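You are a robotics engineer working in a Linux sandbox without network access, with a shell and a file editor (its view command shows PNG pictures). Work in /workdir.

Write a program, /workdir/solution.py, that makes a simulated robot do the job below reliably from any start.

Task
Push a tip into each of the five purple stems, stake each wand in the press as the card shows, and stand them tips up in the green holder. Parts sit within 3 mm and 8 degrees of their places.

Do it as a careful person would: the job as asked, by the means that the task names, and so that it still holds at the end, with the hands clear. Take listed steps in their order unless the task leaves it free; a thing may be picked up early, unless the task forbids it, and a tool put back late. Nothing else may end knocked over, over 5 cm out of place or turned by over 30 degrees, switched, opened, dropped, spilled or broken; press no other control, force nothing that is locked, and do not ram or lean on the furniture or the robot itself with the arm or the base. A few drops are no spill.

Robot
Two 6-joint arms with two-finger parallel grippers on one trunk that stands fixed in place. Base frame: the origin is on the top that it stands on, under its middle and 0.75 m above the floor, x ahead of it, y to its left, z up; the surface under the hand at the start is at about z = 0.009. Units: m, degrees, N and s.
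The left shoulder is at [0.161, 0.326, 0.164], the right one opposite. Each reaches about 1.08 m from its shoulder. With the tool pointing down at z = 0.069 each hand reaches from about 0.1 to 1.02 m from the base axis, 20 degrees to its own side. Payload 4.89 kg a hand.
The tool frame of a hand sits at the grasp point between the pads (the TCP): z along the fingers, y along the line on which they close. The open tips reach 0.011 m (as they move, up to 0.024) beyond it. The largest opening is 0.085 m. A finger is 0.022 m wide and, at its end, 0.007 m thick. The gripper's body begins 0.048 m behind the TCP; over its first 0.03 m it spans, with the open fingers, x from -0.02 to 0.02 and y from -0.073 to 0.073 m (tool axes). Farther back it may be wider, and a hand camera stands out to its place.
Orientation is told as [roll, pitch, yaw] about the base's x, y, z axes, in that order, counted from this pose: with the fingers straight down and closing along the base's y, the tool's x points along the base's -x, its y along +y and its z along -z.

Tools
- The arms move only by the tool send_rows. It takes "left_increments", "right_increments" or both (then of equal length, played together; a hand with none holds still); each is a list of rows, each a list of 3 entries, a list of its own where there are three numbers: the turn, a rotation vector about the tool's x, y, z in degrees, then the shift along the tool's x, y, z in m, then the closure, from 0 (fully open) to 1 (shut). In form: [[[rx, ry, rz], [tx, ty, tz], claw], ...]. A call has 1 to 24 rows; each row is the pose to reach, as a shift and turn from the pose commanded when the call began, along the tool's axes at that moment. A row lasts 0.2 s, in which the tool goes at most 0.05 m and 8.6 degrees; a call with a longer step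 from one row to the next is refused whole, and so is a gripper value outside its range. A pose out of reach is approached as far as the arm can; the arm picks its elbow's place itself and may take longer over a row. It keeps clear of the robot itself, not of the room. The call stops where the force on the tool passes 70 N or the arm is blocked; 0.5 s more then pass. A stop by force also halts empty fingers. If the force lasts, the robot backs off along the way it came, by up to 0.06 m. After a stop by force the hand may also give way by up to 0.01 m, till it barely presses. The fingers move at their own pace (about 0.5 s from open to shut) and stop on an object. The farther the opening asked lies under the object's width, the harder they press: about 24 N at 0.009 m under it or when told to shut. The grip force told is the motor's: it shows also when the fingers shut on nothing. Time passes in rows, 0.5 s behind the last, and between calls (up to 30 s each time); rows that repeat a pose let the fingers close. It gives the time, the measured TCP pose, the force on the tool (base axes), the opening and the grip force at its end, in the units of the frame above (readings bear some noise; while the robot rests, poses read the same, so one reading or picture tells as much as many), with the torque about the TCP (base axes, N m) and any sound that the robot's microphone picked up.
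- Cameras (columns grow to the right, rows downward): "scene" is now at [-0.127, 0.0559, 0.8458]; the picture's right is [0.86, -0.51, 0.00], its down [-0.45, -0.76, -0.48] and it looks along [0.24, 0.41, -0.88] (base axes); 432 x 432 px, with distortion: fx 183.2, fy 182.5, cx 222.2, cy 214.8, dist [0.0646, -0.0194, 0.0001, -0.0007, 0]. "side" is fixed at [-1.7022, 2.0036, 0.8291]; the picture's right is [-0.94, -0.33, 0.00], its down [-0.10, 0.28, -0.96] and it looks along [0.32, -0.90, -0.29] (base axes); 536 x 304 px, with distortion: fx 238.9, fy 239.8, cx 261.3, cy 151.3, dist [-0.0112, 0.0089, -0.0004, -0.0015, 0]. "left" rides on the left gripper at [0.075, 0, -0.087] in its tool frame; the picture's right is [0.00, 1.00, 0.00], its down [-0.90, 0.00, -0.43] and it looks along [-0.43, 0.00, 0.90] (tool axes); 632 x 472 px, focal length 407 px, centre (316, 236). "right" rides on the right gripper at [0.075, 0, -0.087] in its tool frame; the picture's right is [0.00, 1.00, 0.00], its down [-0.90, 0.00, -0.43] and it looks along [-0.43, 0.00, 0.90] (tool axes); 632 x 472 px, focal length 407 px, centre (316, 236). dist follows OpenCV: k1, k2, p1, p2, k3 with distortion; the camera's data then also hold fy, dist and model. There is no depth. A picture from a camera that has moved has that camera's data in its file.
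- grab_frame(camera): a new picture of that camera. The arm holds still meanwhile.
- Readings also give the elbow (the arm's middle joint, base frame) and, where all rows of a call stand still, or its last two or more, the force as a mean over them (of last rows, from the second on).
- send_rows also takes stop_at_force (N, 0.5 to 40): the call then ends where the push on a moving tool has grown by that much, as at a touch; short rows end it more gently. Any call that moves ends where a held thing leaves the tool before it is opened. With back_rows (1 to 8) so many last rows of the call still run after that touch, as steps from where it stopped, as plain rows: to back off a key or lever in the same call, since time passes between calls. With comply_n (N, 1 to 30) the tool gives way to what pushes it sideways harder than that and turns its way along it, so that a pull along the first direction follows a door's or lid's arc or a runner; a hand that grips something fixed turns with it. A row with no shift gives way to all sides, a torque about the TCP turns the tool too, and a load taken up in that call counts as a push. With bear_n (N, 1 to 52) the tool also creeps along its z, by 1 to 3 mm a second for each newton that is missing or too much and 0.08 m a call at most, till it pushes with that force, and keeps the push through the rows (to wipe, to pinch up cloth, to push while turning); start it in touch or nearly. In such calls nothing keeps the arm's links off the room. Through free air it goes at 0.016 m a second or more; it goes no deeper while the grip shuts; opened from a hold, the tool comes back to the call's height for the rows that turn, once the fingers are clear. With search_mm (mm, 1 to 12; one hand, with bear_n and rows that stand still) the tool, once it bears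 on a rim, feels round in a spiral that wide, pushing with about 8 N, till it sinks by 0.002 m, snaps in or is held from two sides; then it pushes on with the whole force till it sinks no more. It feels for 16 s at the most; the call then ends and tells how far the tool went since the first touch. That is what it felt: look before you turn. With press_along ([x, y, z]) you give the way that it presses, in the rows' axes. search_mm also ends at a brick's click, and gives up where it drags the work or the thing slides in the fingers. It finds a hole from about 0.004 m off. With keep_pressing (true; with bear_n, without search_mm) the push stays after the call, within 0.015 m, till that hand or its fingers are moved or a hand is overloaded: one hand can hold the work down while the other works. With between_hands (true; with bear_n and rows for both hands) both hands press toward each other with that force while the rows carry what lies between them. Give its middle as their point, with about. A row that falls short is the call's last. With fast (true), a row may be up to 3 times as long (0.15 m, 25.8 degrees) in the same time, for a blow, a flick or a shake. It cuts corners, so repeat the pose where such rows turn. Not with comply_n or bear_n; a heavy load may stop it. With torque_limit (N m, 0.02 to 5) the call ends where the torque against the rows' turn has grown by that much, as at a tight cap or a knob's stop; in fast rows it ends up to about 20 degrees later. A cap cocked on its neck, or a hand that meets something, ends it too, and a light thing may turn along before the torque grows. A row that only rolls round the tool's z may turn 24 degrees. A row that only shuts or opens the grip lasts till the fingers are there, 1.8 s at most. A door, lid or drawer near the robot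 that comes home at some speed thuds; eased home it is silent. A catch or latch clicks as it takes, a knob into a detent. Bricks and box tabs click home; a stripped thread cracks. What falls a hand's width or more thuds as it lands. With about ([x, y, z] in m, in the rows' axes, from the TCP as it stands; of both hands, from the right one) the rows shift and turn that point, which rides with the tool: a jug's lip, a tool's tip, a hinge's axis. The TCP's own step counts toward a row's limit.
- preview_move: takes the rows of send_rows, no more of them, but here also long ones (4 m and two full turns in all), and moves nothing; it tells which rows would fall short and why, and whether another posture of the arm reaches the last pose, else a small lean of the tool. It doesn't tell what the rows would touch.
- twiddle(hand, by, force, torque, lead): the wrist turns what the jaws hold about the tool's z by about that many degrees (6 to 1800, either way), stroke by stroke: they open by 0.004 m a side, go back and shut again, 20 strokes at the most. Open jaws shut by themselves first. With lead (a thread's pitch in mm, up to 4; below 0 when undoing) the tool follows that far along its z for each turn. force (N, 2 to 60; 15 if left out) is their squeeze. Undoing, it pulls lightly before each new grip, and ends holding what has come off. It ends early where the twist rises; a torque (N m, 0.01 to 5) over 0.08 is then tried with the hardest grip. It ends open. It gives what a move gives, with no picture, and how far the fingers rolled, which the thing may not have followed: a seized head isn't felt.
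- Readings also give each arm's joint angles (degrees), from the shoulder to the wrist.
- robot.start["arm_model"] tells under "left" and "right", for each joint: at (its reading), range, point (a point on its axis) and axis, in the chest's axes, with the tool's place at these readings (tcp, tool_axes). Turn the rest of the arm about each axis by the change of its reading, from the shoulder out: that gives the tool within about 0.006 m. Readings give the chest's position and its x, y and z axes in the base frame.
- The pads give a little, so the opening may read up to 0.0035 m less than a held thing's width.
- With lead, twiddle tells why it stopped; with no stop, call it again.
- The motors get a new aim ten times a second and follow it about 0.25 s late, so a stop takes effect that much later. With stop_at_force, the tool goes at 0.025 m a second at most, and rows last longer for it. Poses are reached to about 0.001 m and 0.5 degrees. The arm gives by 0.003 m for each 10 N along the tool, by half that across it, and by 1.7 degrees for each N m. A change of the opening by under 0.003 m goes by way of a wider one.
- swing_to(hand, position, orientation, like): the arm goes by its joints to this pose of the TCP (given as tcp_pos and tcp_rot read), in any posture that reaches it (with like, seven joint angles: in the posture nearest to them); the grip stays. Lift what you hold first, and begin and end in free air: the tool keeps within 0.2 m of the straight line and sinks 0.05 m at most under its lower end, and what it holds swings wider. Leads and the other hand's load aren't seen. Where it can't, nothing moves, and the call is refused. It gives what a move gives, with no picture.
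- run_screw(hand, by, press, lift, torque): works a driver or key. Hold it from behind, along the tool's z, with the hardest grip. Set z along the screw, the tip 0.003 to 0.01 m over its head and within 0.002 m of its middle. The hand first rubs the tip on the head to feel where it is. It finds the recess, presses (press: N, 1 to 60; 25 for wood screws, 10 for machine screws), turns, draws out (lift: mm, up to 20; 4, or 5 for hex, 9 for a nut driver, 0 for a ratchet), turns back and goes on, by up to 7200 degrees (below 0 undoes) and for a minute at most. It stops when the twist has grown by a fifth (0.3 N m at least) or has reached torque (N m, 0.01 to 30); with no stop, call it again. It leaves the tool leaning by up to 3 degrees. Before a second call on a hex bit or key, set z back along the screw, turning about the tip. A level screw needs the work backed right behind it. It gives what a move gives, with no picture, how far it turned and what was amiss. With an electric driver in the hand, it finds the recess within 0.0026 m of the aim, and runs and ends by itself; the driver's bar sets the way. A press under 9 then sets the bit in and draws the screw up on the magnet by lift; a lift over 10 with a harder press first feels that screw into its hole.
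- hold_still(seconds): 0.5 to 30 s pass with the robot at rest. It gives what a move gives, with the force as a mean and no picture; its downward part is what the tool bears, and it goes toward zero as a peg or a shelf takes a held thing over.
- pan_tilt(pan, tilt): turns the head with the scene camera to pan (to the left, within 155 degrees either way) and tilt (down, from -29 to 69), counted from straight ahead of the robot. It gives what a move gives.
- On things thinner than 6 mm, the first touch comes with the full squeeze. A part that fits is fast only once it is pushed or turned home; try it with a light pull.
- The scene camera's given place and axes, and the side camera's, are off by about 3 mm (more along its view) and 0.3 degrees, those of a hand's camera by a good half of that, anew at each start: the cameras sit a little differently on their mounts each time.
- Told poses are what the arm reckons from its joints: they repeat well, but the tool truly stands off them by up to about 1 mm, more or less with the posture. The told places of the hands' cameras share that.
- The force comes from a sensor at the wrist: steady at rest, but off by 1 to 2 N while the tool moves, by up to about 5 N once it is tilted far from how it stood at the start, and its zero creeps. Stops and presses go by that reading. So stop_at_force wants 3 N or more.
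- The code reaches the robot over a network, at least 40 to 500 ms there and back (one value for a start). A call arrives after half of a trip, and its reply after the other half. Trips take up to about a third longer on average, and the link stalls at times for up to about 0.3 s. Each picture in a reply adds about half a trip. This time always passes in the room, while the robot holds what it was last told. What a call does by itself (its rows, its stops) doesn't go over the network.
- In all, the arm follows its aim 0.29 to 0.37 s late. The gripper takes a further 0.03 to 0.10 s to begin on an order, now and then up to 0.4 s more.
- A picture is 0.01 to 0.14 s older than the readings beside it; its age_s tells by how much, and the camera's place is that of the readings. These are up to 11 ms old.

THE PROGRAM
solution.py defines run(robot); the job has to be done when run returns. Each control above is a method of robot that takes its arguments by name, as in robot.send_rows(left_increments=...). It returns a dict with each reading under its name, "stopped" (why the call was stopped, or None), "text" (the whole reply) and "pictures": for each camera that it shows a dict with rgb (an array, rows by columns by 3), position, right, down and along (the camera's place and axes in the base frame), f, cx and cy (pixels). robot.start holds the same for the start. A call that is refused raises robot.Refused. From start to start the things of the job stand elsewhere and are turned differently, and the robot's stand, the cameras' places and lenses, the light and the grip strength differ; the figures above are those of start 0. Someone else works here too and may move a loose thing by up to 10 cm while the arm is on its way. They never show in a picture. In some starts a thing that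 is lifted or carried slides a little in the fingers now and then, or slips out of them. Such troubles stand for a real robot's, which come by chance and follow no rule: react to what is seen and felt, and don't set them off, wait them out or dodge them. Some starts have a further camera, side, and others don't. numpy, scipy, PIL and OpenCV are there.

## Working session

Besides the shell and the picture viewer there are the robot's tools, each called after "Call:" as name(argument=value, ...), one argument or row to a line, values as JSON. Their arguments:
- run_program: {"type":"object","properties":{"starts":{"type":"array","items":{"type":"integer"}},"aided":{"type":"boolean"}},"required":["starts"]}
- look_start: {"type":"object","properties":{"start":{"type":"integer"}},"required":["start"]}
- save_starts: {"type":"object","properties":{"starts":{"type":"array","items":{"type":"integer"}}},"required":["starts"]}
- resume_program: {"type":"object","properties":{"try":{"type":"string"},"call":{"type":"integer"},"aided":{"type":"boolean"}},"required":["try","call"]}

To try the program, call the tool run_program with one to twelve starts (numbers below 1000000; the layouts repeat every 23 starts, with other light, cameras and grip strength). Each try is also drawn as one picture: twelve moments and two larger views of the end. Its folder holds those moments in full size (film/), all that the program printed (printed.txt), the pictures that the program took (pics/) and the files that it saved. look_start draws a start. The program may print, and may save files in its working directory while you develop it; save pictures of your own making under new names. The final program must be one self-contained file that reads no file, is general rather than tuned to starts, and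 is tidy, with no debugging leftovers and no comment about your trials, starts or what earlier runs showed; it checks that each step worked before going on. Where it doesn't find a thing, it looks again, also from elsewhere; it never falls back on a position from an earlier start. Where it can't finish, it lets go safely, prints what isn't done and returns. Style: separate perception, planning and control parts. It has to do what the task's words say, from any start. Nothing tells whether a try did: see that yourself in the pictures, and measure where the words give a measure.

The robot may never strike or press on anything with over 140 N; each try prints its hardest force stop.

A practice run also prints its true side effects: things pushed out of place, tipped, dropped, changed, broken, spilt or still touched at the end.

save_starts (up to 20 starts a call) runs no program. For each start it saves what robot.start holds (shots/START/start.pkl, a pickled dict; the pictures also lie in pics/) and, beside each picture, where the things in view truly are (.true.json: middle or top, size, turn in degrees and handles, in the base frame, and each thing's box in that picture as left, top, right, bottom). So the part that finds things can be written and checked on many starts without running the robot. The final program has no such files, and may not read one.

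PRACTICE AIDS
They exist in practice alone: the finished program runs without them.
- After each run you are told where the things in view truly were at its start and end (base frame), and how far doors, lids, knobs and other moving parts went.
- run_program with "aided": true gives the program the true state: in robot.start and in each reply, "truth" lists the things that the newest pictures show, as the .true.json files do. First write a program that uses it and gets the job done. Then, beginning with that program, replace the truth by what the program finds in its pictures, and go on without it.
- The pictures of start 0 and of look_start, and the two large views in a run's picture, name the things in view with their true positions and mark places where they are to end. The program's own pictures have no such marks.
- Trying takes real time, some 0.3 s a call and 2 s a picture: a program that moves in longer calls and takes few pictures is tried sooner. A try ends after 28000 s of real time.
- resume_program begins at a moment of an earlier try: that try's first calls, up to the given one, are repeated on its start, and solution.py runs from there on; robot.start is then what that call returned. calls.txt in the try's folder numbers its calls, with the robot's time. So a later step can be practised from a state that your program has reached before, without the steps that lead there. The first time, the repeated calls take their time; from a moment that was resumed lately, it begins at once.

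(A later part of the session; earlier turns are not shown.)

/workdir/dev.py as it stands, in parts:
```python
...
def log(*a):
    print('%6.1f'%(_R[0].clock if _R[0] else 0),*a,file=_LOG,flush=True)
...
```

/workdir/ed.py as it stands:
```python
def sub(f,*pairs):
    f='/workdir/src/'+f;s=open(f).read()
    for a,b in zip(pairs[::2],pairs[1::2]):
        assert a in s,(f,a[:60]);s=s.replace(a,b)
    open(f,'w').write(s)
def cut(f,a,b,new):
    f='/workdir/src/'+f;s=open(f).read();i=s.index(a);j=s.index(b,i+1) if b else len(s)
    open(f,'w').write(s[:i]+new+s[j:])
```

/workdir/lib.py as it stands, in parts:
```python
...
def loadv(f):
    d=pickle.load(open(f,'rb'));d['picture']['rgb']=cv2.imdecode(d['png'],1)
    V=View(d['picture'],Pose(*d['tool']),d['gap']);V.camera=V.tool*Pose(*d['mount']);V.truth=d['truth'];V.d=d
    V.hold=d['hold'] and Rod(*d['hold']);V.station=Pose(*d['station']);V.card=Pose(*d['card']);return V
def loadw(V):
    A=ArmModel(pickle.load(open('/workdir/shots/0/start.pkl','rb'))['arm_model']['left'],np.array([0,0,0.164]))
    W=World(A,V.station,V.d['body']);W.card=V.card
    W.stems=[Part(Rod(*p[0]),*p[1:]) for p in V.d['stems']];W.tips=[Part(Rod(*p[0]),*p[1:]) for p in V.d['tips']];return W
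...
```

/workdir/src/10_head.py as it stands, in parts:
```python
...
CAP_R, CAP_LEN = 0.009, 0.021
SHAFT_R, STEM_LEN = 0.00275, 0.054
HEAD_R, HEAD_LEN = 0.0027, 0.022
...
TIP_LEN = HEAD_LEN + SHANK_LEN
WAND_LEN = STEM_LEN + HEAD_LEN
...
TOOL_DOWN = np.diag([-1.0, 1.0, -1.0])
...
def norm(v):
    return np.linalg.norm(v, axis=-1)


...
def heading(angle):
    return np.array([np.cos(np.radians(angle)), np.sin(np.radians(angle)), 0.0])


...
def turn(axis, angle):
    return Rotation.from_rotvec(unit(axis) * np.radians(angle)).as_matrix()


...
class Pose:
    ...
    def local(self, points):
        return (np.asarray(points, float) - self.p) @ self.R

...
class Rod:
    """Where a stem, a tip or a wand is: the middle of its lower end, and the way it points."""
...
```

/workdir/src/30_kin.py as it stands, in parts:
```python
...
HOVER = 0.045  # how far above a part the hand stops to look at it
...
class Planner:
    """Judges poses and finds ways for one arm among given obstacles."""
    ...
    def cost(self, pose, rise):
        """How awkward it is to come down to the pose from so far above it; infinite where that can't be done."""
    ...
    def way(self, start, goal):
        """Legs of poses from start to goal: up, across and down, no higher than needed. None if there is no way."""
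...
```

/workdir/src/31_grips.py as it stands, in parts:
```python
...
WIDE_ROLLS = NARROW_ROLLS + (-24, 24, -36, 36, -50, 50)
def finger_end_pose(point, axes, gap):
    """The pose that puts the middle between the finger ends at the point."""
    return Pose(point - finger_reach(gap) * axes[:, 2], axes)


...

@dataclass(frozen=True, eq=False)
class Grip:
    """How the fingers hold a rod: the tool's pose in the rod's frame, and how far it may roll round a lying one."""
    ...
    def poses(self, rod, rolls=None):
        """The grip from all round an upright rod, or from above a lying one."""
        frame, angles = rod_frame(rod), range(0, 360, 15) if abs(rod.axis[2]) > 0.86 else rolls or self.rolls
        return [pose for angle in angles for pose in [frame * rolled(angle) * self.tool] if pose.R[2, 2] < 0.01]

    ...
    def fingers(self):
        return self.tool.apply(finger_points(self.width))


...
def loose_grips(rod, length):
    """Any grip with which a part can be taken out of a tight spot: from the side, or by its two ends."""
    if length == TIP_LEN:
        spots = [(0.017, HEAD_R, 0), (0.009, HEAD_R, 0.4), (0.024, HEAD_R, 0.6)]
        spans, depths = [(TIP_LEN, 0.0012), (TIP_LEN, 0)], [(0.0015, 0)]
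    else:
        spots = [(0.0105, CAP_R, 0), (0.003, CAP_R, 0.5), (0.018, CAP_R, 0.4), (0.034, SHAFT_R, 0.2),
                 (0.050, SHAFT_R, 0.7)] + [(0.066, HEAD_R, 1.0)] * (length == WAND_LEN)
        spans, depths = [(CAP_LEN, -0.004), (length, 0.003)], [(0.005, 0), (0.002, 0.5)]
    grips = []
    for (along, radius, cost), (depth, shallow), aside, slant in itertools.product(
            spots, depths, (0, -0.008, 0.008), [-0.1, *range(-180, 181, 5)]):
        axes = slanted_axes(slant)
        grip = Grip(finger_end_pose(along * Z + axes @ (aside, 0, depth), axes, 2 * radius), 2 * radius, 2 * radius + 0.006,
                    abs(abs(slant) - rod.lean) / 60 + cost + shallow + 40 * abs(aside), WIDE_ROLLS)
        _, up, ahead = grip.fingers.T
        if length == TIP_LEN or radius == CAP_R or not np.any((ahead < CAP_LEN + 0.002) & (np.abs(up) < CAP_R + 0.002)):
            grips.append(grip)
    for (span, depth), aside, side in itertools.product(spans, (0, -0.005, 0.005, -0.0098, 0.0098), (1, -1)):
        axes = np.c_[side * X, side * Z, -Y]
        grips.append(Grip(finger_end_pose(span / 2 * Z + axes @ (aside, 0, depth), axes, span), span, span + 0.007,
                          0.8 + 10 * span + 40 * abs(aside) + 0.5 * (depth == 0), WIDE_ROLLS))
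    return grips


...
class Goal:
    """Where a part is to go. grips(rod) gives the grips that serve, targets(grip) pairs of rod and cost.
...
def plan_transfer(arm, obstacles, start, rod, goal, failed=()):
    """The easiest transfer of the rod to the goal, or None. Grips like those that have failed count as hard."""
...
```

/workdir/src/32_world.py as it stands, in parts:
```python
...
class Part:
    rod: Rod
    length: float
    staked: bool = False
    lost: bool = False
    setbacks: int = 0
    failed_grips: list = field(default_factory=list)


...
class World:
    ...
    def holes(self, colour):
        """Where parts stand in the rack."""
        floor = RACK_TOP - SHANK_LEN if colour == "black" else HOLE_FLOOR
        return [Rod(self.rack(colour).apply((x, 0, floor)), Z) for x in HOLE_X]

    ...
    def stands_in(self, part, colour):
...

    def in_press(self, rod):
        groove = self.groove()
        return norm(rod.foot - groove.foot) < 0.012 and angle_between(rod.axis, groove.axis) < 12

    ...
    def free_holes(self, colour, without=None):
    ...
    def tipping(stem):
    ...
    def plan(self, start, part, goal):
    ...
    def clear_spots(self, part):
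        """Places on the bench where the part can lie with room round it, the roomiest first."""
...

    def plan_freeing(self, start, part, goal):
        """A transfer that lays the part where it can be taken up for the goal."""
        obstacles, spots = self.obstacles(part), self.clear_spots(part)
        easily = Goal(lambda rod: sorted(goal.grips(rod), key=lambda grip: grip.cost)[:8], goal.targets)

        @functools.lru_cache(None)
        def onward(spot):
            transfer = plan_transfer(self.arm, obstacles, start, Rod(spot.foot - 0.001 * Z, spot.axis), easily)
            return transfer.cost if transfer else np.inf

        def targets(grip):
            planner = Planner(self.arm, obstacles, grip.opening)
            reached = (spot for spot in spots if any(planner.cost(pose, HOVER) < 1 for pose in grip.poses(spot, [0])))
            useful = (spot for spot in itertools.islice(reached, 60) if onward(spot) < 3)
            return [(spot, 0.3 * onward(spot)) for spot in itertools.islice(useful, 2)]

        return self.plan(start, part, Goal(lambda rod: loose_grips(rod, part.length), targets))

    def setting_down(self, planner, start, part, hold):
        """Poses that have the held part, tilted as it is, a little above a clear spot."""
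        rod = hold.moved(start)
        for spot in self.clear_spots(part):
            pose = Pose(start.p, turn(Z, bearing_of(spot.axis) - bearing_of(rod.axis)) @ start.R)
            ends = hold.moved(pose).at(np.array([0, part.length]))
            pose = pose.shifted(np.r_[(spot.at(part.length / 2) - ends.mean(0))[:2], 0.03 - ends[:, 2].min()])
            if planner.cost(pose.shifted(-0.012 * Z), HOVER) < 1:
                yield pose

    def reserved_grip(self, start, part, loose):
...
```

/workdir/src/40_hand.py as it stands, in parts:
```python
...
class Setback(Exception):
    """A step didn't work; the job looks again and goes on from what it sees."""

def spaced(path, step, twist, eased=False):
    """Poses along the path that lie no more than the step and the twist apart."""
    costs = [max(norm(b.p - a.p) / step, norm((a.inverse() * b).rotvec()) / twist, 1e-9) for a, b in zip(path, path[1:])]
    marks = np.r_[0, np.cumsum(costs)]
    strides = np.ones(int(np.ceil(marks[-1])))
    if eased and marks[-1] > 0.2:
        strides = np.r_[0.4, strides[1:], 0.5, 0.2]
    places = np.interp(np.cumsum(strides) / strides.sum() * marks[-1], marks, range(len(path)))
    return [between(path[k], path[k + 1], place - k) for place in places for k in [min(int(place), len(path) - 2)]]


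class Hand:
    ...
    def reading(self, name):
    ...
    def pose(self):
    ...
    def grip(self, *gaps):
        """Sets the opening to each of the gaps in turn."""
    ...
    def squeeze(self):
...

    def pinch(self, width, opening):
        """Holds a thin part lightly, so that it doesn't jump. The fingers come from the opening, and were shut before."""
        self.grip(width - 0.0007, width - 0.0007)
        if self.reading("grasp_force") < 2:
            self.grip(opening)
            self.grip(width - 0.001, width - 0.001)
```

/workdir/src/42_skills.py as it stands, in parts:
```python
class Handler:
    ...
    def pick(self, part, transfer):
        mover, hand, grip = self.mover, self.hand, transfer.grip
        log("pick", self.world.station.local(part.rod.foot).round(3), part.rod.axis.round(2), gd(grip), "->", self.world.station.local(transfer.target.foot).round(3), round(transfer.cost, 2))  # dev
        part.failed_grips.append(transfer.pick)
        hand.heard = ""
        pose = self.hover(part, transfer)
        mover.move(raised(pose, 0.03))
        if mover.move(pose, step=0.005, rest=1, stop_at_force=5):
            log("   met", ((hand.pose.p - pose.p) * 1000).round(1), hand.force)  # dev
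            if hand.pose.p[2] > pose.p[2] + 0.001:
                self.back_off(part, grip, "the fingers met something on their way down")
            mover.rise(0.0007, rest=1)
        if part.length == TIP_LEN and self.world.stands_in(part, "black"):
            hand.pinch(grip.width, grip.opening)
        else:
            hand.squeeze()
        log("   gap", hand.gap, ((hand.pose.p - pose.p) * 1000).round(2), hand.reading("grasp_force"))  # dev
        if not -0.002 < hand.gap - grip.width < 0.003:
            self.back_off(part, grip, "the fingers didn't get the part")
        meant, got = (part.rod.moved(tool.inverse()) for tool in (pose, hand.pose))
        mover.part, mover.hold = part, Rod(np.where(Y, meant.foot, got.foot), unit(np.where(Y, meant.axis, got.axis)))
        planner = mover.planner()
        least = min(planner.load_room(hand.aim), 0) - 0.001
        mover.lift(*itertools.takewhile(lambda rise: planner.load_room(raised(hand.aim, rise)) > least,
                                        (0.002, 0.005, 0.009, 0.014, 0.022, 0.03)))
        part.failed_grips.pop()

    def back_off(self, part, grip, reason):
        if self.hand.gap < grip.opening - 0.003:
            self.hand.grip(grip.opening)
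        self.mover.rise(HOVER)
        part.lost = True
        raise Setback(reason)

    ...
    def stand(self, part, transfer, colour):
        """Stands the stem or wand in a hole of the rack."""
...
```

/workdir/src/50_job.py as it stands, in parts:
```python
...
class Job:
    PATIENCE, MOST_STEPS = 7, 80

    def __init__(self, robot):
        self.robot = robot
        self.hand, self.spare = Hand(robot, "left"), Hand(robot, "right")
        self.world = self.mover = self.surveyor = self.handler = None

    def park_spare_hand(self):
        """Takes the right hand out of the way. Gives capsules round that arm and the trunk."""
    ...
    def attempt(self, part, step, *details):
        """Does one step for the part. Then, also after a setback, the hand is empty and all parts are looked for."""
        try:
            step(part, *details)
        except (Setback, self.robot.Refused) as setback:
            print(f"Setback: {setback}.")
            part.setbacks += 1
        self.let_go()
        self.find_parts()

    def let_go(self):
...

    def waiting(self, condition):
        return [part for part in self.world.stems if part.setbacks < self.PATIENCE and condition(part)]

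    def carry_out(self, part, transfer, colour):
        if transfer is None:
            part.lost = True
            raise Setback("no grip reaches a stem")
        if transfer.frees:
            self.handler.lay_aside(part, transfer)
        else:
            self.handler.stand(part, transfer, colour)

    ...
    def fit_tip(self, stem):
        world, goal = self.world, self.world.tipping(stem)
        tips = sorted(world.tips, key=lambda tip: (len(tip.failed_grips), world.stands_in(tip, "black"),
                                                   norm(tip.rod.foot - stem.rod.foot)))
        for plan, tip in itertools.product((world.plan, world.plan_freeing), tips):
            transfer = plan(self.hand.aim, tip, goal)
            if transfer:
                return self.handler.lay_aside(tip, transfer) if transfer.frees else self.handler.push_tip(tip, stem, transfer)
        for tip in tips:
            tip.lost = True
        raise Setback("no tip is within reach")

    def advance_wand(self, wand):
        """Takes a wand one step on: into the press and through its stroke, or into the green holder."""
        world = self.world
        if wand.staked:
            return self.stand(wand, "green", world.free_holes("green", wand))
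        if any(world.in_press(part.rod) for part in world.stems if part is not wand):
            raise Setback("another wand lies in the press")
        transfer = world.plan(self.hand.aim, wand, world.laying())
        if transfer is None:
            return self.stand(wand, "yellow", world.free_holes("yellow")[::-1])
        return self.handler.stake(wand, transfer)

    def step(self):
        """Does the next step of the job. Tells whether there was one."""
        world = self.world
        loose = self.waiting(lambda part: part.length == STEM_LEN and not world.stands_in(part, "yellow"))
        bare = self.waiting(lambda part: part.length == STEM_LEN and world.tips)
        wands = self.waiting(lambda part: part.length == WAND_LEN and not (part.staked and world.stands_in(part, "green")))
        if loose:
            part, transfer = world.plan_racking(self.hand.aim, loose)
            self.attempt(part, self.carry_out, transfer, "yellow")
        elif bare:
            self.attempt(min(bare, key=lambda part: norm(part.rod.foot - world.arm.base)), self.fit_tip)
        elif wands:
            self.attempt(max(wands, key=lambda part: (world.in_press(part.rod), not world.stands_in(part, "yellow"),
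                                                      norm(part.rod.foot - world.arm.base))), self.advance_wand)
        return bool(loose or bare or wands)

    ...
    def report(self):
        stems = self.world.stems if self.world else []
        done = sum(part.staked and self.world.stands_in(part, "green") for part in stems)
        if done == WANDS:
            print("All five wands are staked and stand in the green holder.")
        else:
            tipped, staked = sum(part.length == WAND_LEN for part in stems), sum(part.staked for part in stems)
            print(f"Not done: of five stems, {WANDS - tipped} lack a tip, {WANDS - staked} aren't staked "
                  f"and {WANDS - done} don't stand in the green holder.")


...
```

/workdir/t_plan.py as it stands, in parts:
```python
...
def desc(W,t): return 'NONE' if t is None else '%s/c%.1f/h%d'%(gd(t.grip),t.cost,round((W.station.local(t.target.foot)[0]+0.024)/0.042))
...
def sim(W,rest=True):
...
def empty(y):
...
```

```bash
cd /workdir; cat ed.py; cat > x.py <<'E'
from ed import *
cut('32_world.py','    def plan_freeing(','    def setting_down(','''    def plan_freeing(self, start, part, goal):
        """A transfer that lays the part where it can be taken up for the goal, or else at least be gripped with ease."""
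        def easiest(grips):
            return sorted(grips, key=lambda grip: grip.cost)[:8]

        lying, spots = Rod(part.rod.foot, X), self.clear_spots(part)
        direct, handy = easiest(goal.grips(Rod(np.zeros(3), X))), easiest(loose_grips(lying, part.length))
        return (self.plan(start, part, self.freeing(start, part, spots, Goal(lambda _: direct, goal.targets)))
                or self.plan(start, part, self.freeing(start, part, spots, Goal(lambda _: handy))))

    def freeing(self, start, part, spots, sequel):
        """The goal of laying the part on one of the spots from which it can be taken on to the sequel."""
        obstacles = self.obstacles(part)

        @functools.lru_cache(None)
        def onward(spot):
            transfer = plan_transfer(self.arm, obstacles, start, Rod(spot.foot - 0.001 * Z, spot.axis), sequel)
            return transfer.cost if transfer else np.inf

        def targets(grip):
            planner = Planner(self.arm, obstacles, grip.opening)
            reached = (spot for spot in spots if any(planner.cost(pose, HOVER) < 1 for pose in grip.poses(spot, [0])))
            useful = (spot for spot in itertools.islice(reached, 60) if onward(spot) < 3)
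            return [(spot, 0.3 * onward(spot)) for spot in itertools.islice(useful, 2)]

        return Goal(lambda rod: loose_grips(rod, part.length), targets)

''')
cut('31_grips.py','    for (span, depth), aside, side in itertools.product(spans','@dataclass(frozen=True, eq=False)\nclass Goal','''    for (span, depth), skew, aside, side in itertools.product(spans, skews, (0, -0.005, 0.005, -0.0098, 0.0098), (1, -1)):
        axes, width = turn(Y, skew) @ np.c_[side * X, side * Z, -Y], np.abs(heading(skew)) @ (span, 2 * HEAD_R, 0)
        grips.append(Grip(finger_end_pose(span / 2 * Z + axes @ (aside, 0, depth), axes, width), width, width + 0.007,
                          0.8 + 10 * span + 40 * abs(aside) + 0.5 * (depth == 0) + abs(heading(2 * skew)[1]), WIDE_ROLLS))
    return grips


''')
sub('31_grips.py',"spans, depths = [(TIP_LEN, 0.0012), (TIP_LEN, 0)], [(0.0015, 0)]","spans, depths, skews = [(TIP_LEN, 0.0012), (TIP_LEN, 0)], [(0.0015, 0)], range(-80, 81, 10)",
"spans, depths = [(CAP_LEN, -0.004), (length, 0.003)], [(0.005, 0), (0.002, 0.5)]","spans, depths, skews = [(CAP_LEN, -0.004), (length, 0.003)], [(0.005, 0), (0.002, 0.5)], (0, -10, 10)")
E
python3 x.py; cat > x.py <<'E'
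from t_plan import *
W=loadw(loadv('runs/039_start2/v021.pkl'))
print(sim(W,False))
W=loadw(loadv('runs/039_start7/v905.pkl'));tip=W.tips[0];cur=Pose(np.array([0.35,0.6,0.3]),TOOL_DOWN)
print(W.station.local(tip.rod.foot),tip.rod.axis,tip.lost);tip.lost=False
stem=[p for p in W.stems if p.length==STEM_LEN][0]
t0=time.time();t=W.plan_freeing(cur,tip,W.tipping(stem));print(desc(W,t),t and (t.grip.width,W.station.local(t.target.foot)),time.time()-t0)
E
python3 x.py
```

```text
def sub(f,*pairs):
    f='/workdir/src/'+f;s=open(f).read()
    for a,b in zip(pairs[::2],pairs[1::2]):
        assert a in s,(f,a[:60]);s=s.replace(a,b)
    open(f,'w').write(s)
def cut(f,a,b,new):
    f='/workdir/src/'+f;s=open(f).read();i=s.index(a);j=s.index(b,i+1) if b else len(s)
    open(f,'w').write(s[:i]+new+s[j:])
FREE s145@17-5C/c3.2/h-3 FREE s115@20+1C/c1.5/h-3 s45@36-1/c1.3/h0 s-45@36-1/c0.7/h1 s15@36+1/c0.5/h2 s0@36+0/c0.1/h4 s-55@36+0/c1.0/h3 35s
[0.1173 0.3136 0.0032] [0.9494 0.314  0.    ] False
end28+0/c3.1/h-2 (np.float64(0.028158302155964043), array([-0.1   ,  0.325 ,  0.0042])) 2.3268983364105225
```

```bash
cd /workdir; cat > x.py <<'E'
from ed import *
sub('32_world.py','''        lying, spots = Rod(part.rod.foot, X), self.clear_spots(part)
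        direct, handy = easiest(goal.grips(Rod(np.zeros(3), X))), easiest(loose_grips(lying, part.length))
''','''        lying, spots = Rod(np.zeros(3), X), self.clear_spots(part)
        direct, handy = easiest(goal.grips(lying)), easiest(loose_grips(lying, part.length))
''',
'''    setbacks: int = 0
''','''    setbacks: int = 0
    dead_ends: int = 0
''')
sub('40_hand.py','''def spaced(''','''class DeadEnd(Setback):
    """No grip reaches the part as things stand now."""


def spaced(''',
'''    def pinch(self''','''    def nip(self):
        """Closes step by step till the fingers press gently on something."""
        for gap in np.r_[np.arange(self.gap - 0.0035, 0.0035, -0.0035), 0]:
            self.grip(gap, gap)
            if self.reading("grasp_force") > 4:
                break

    def pinch(self''')
sub('42_skills.py','''        if part.length == TIP_LEN and self.world.stands_in(part, "black"):
            hand.pinch(grip.width, grip.opening)
        else:
            hand.squeeze()
        log("   gap", hand.gap, ((hand.pose.p - pose.p) * 1000).round(2), hand.reading("grasp_force"))  # dev
        if not -0.002 < hand.gap - grip.width < 0.003:
            self.back_off(part, grip, "the fingers didn't get the part")
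''','''        if not self.close_on(part, transfer):
            self.back_off(part, grip, "the fingers didn't get the part")
        log("   gap", hand.gap, ((hand.pose.p - pose.p) * 1000).round(2), hand.reading("grasp_force"))  # dev
''',
'''    def back_off(self''','''    def close_on(self, part, transfer):
        """Closes the fingers. Tells whether they have the part; a tip that is only being freed may turn between them."""
        hand, grip = self.hand, transfer.grip
        if part.length == TIP_LEN and transfer.frees:
            hand.nip()
            return hand.gap > 0.0015
        if self.world.stands_in(part, "black") and part.length == TIP_LEN:
            hand.pinch(grip.width, grip.opening)
        else:
            hand.squeeze()
        return -0.002 < hand.gap - grip.width < 0.003

    def back_off(self''')
sub('50_job.py','''            step(part, *details)
        except (Setback, self.robot.Refused) as setback:
            print(f"Setback: {setback}.")
            part.setbacks += 1
''','''            step(part, *details)
            part.dead_ends = 0
        except (Setback, self.robot.Refused) as setback:
            print(f"Setback: {setback}.")
            part.setbacks += 1
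            part.dead_ends += isinstance(setback, DeadEnd)
''',
'''    def waiting(self, condition):
        return [part for part in self.world.stems if part.setbacks < self.PATIENCE and condition(part)]
''','''    def waiting(self):
        """The stems and wands to work on. Those that can't be reached wait till the others are out of the way."""
        world = self.world
        parts = [part for part in world.stems if part.setbacks < self.PATIENCE and part.dead_ends < 5
                 and not world.finished(part) and (world.tips or part.length == WAND_LEN)]
        return [part for part in parts if part.dead_ends < 2] or parts
''',
'raise Setback("no grip reaches a stem")','raise DeadEnd("no grip reaches a stem")',
'''        for tip in tips:
            tip.lost = True
        raise Setback("no tip is within reach")
''','''        far = [hole for hole in world.free_holes("yellow") if norm(hole.foot - tips[0].rod.foot) > 0.08]
        if far and norm(stem.rod.foot - tips[0].rod.foot) < 0.07:
            return self.stand(stem, "yellow", far)
        for tip in tips:
            tip.lost = True
        raise DeadEnd("no tip is within reach")
''',
'raise Setback("another wand lies in the press")','raise DeadEnd("another wand lies in the press")',
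'''        world = self.world
        loose = self.waiting(lambda part: part.length == STEM_LEN and not world.stands_in(part, "yellow"))
        bare = self.waiting(lambda part: part.length == STEM_LEN and world.tips)
        wands = self.waiting(lambda part: part.length == WAND_LEN and not (part.staked and world.stands_in(part, "green")))
''','''        world, parts = self.world, self.waiting()
        bare = [part for part in parts if part.length == STEM_LEN]
        loose = [part for part in bare if not world.stands_in(part, "yellow")]
''',
'''        elif wands:
            self.attempt(max(wands, key''','''        elif parts:
            self.attempt(max(parts, key''',
'return bool(loose or bare or wands)','return bool(parts)',
'''sum(part.staked and self.world.stands_in(part, "green") for part in stems)''','sum(self.world.finished(part) for part in stems)',
'PATIENCE, MOST_STEPS = 7, 80','PATIENCE, MOST_STEPS = 10, 90')
sub('32_world.py','''    def in_press(self''','''    def finished(self, part):
        return part.staked and self.stands_in(part, "green")

    def in_press(self''')
E
python3 x.py; cat > x.py <<'E'
from t_plan import *
for y in (0.07,0.37,0.42,0.47,0.52):
    W=empty(y);W.stems=[Part(h,STEM_LEN) for h in W.holes('yellow')];print(y,sim(W),flush=True)
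E
python3 x.py; python3 build.py dev.py
```

```text
0.07 0s 
  tips s-20@15+1/c1.0/h0 s-10@14+0/c0.7/h1 s-10@14+0/c0.3/h2 s0@13+0/c0.1/h3 s0@13+0/c0.1/h4 3s
  wands s65@20+7C/c1.2/h-1 s60@20+4C/c1.0/h0 | s65@20+7C/c1.2/h-1 s60@20+4C/c1.0/h1 | s65@20+7C/c1.2/h-1 s55@15+1C/c1.6/h2 | s65@20+7C/c1.3/h-1 s50@14+0C/c1.6/h3 | s60@20+6C/c1.6/h-1 s50@14+0C/c1.7/h4 | 14s
0.37 0s 
  tips s0@13+0/c0.1/h0 s0@13+0/c0.1/h1 s0@13+0/c0.1/h2 s0@13+0/c0.1/h3 s0@13+0/c0.1/h4 3s
  wands s65@20+7C/c1.2/h-1 s60@20+4C/c1.0/h0 | s65@20+7C/c1.2/h-1 s60@20+4C/c1.0/h1 | s65@20+7C/c1.2/h-1 s60@20+4C/c1.0/h2 | s65@20+7C/c1.2/h-1 s55@15+1C/c1.7/h3 | s65@20+7C/c1.2/h-1 s50@14+0C/c1.9/h4 | 9s
0.42 0s 
  tips s0@13+0/c0.1/h0 s0@13+0/c0.1/h1 s0@13+0/c0.1/h2 s0@13+0/c0.1/h3 s0@13+0/c0.0/h4 3s
  wands s65@20+7C/c1.1/h-1 s60@20+4C/c1.0/h0 | s65@20+7C/c1.2/h-1 s60@20+4C/c0.9/h1 | s65@20+7C/c1.2/h-1 s60@20+4C/c0.9/h2 | s65@20+7C/c1.2/h-1 s55@15+1C/c1.5/h3 | s65@20+7C/c1.2/h-1 s45@14-1C/c1.7/h4 | 10s
0.47 0s 
  tips s0@13+0/c0.1/h0 s0@13+0/c0.1/h1 s0@13+0/c0.1/h2 s0@13+0/c0.0/h3 s0@13+0/c0.0/h4 3s
  wands s65@20+7C/c1.1/h-1 s60@20+4C/c0.9/h0 | s65@20+7C/c1.1/h-1 s60@20+4C/c0.9/h1 | s65@20+7C/c1.1/h-1 s60@20+4C/c0.9/h2 | s65@20+7C/c1.1/h-1 s55@15+1C/c1.5/h3 | s65@20+7C/c1.2/h-1 s45@14-1C/c1.6/h4 | 10s
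0.52 0s 
  tips s0@13+0/c0.1/h0 s0@13+0/c0.1/h1 s0@13+0/c0.0/h2 s0@13+0/c0.0/h3 s0@13+0/c0.0/h4 3s
  wands s65@20+7C/c1.1/h-1 s60@20+4C/c0.9/h0 | s65@20+7C/c1.1/h-1 s60@20+4C/c0.9/h1 | s65@20+7C/c1.1/h-1 s60@20+4C/c0.9/h2 | s65@20+7C/c1.1/h-1 s55@15+1C/c1.5/h3 | s65@20+7C/c1.2/h-1 s45@14-1C/c1.6/h4 | 11s
2166 lines
```

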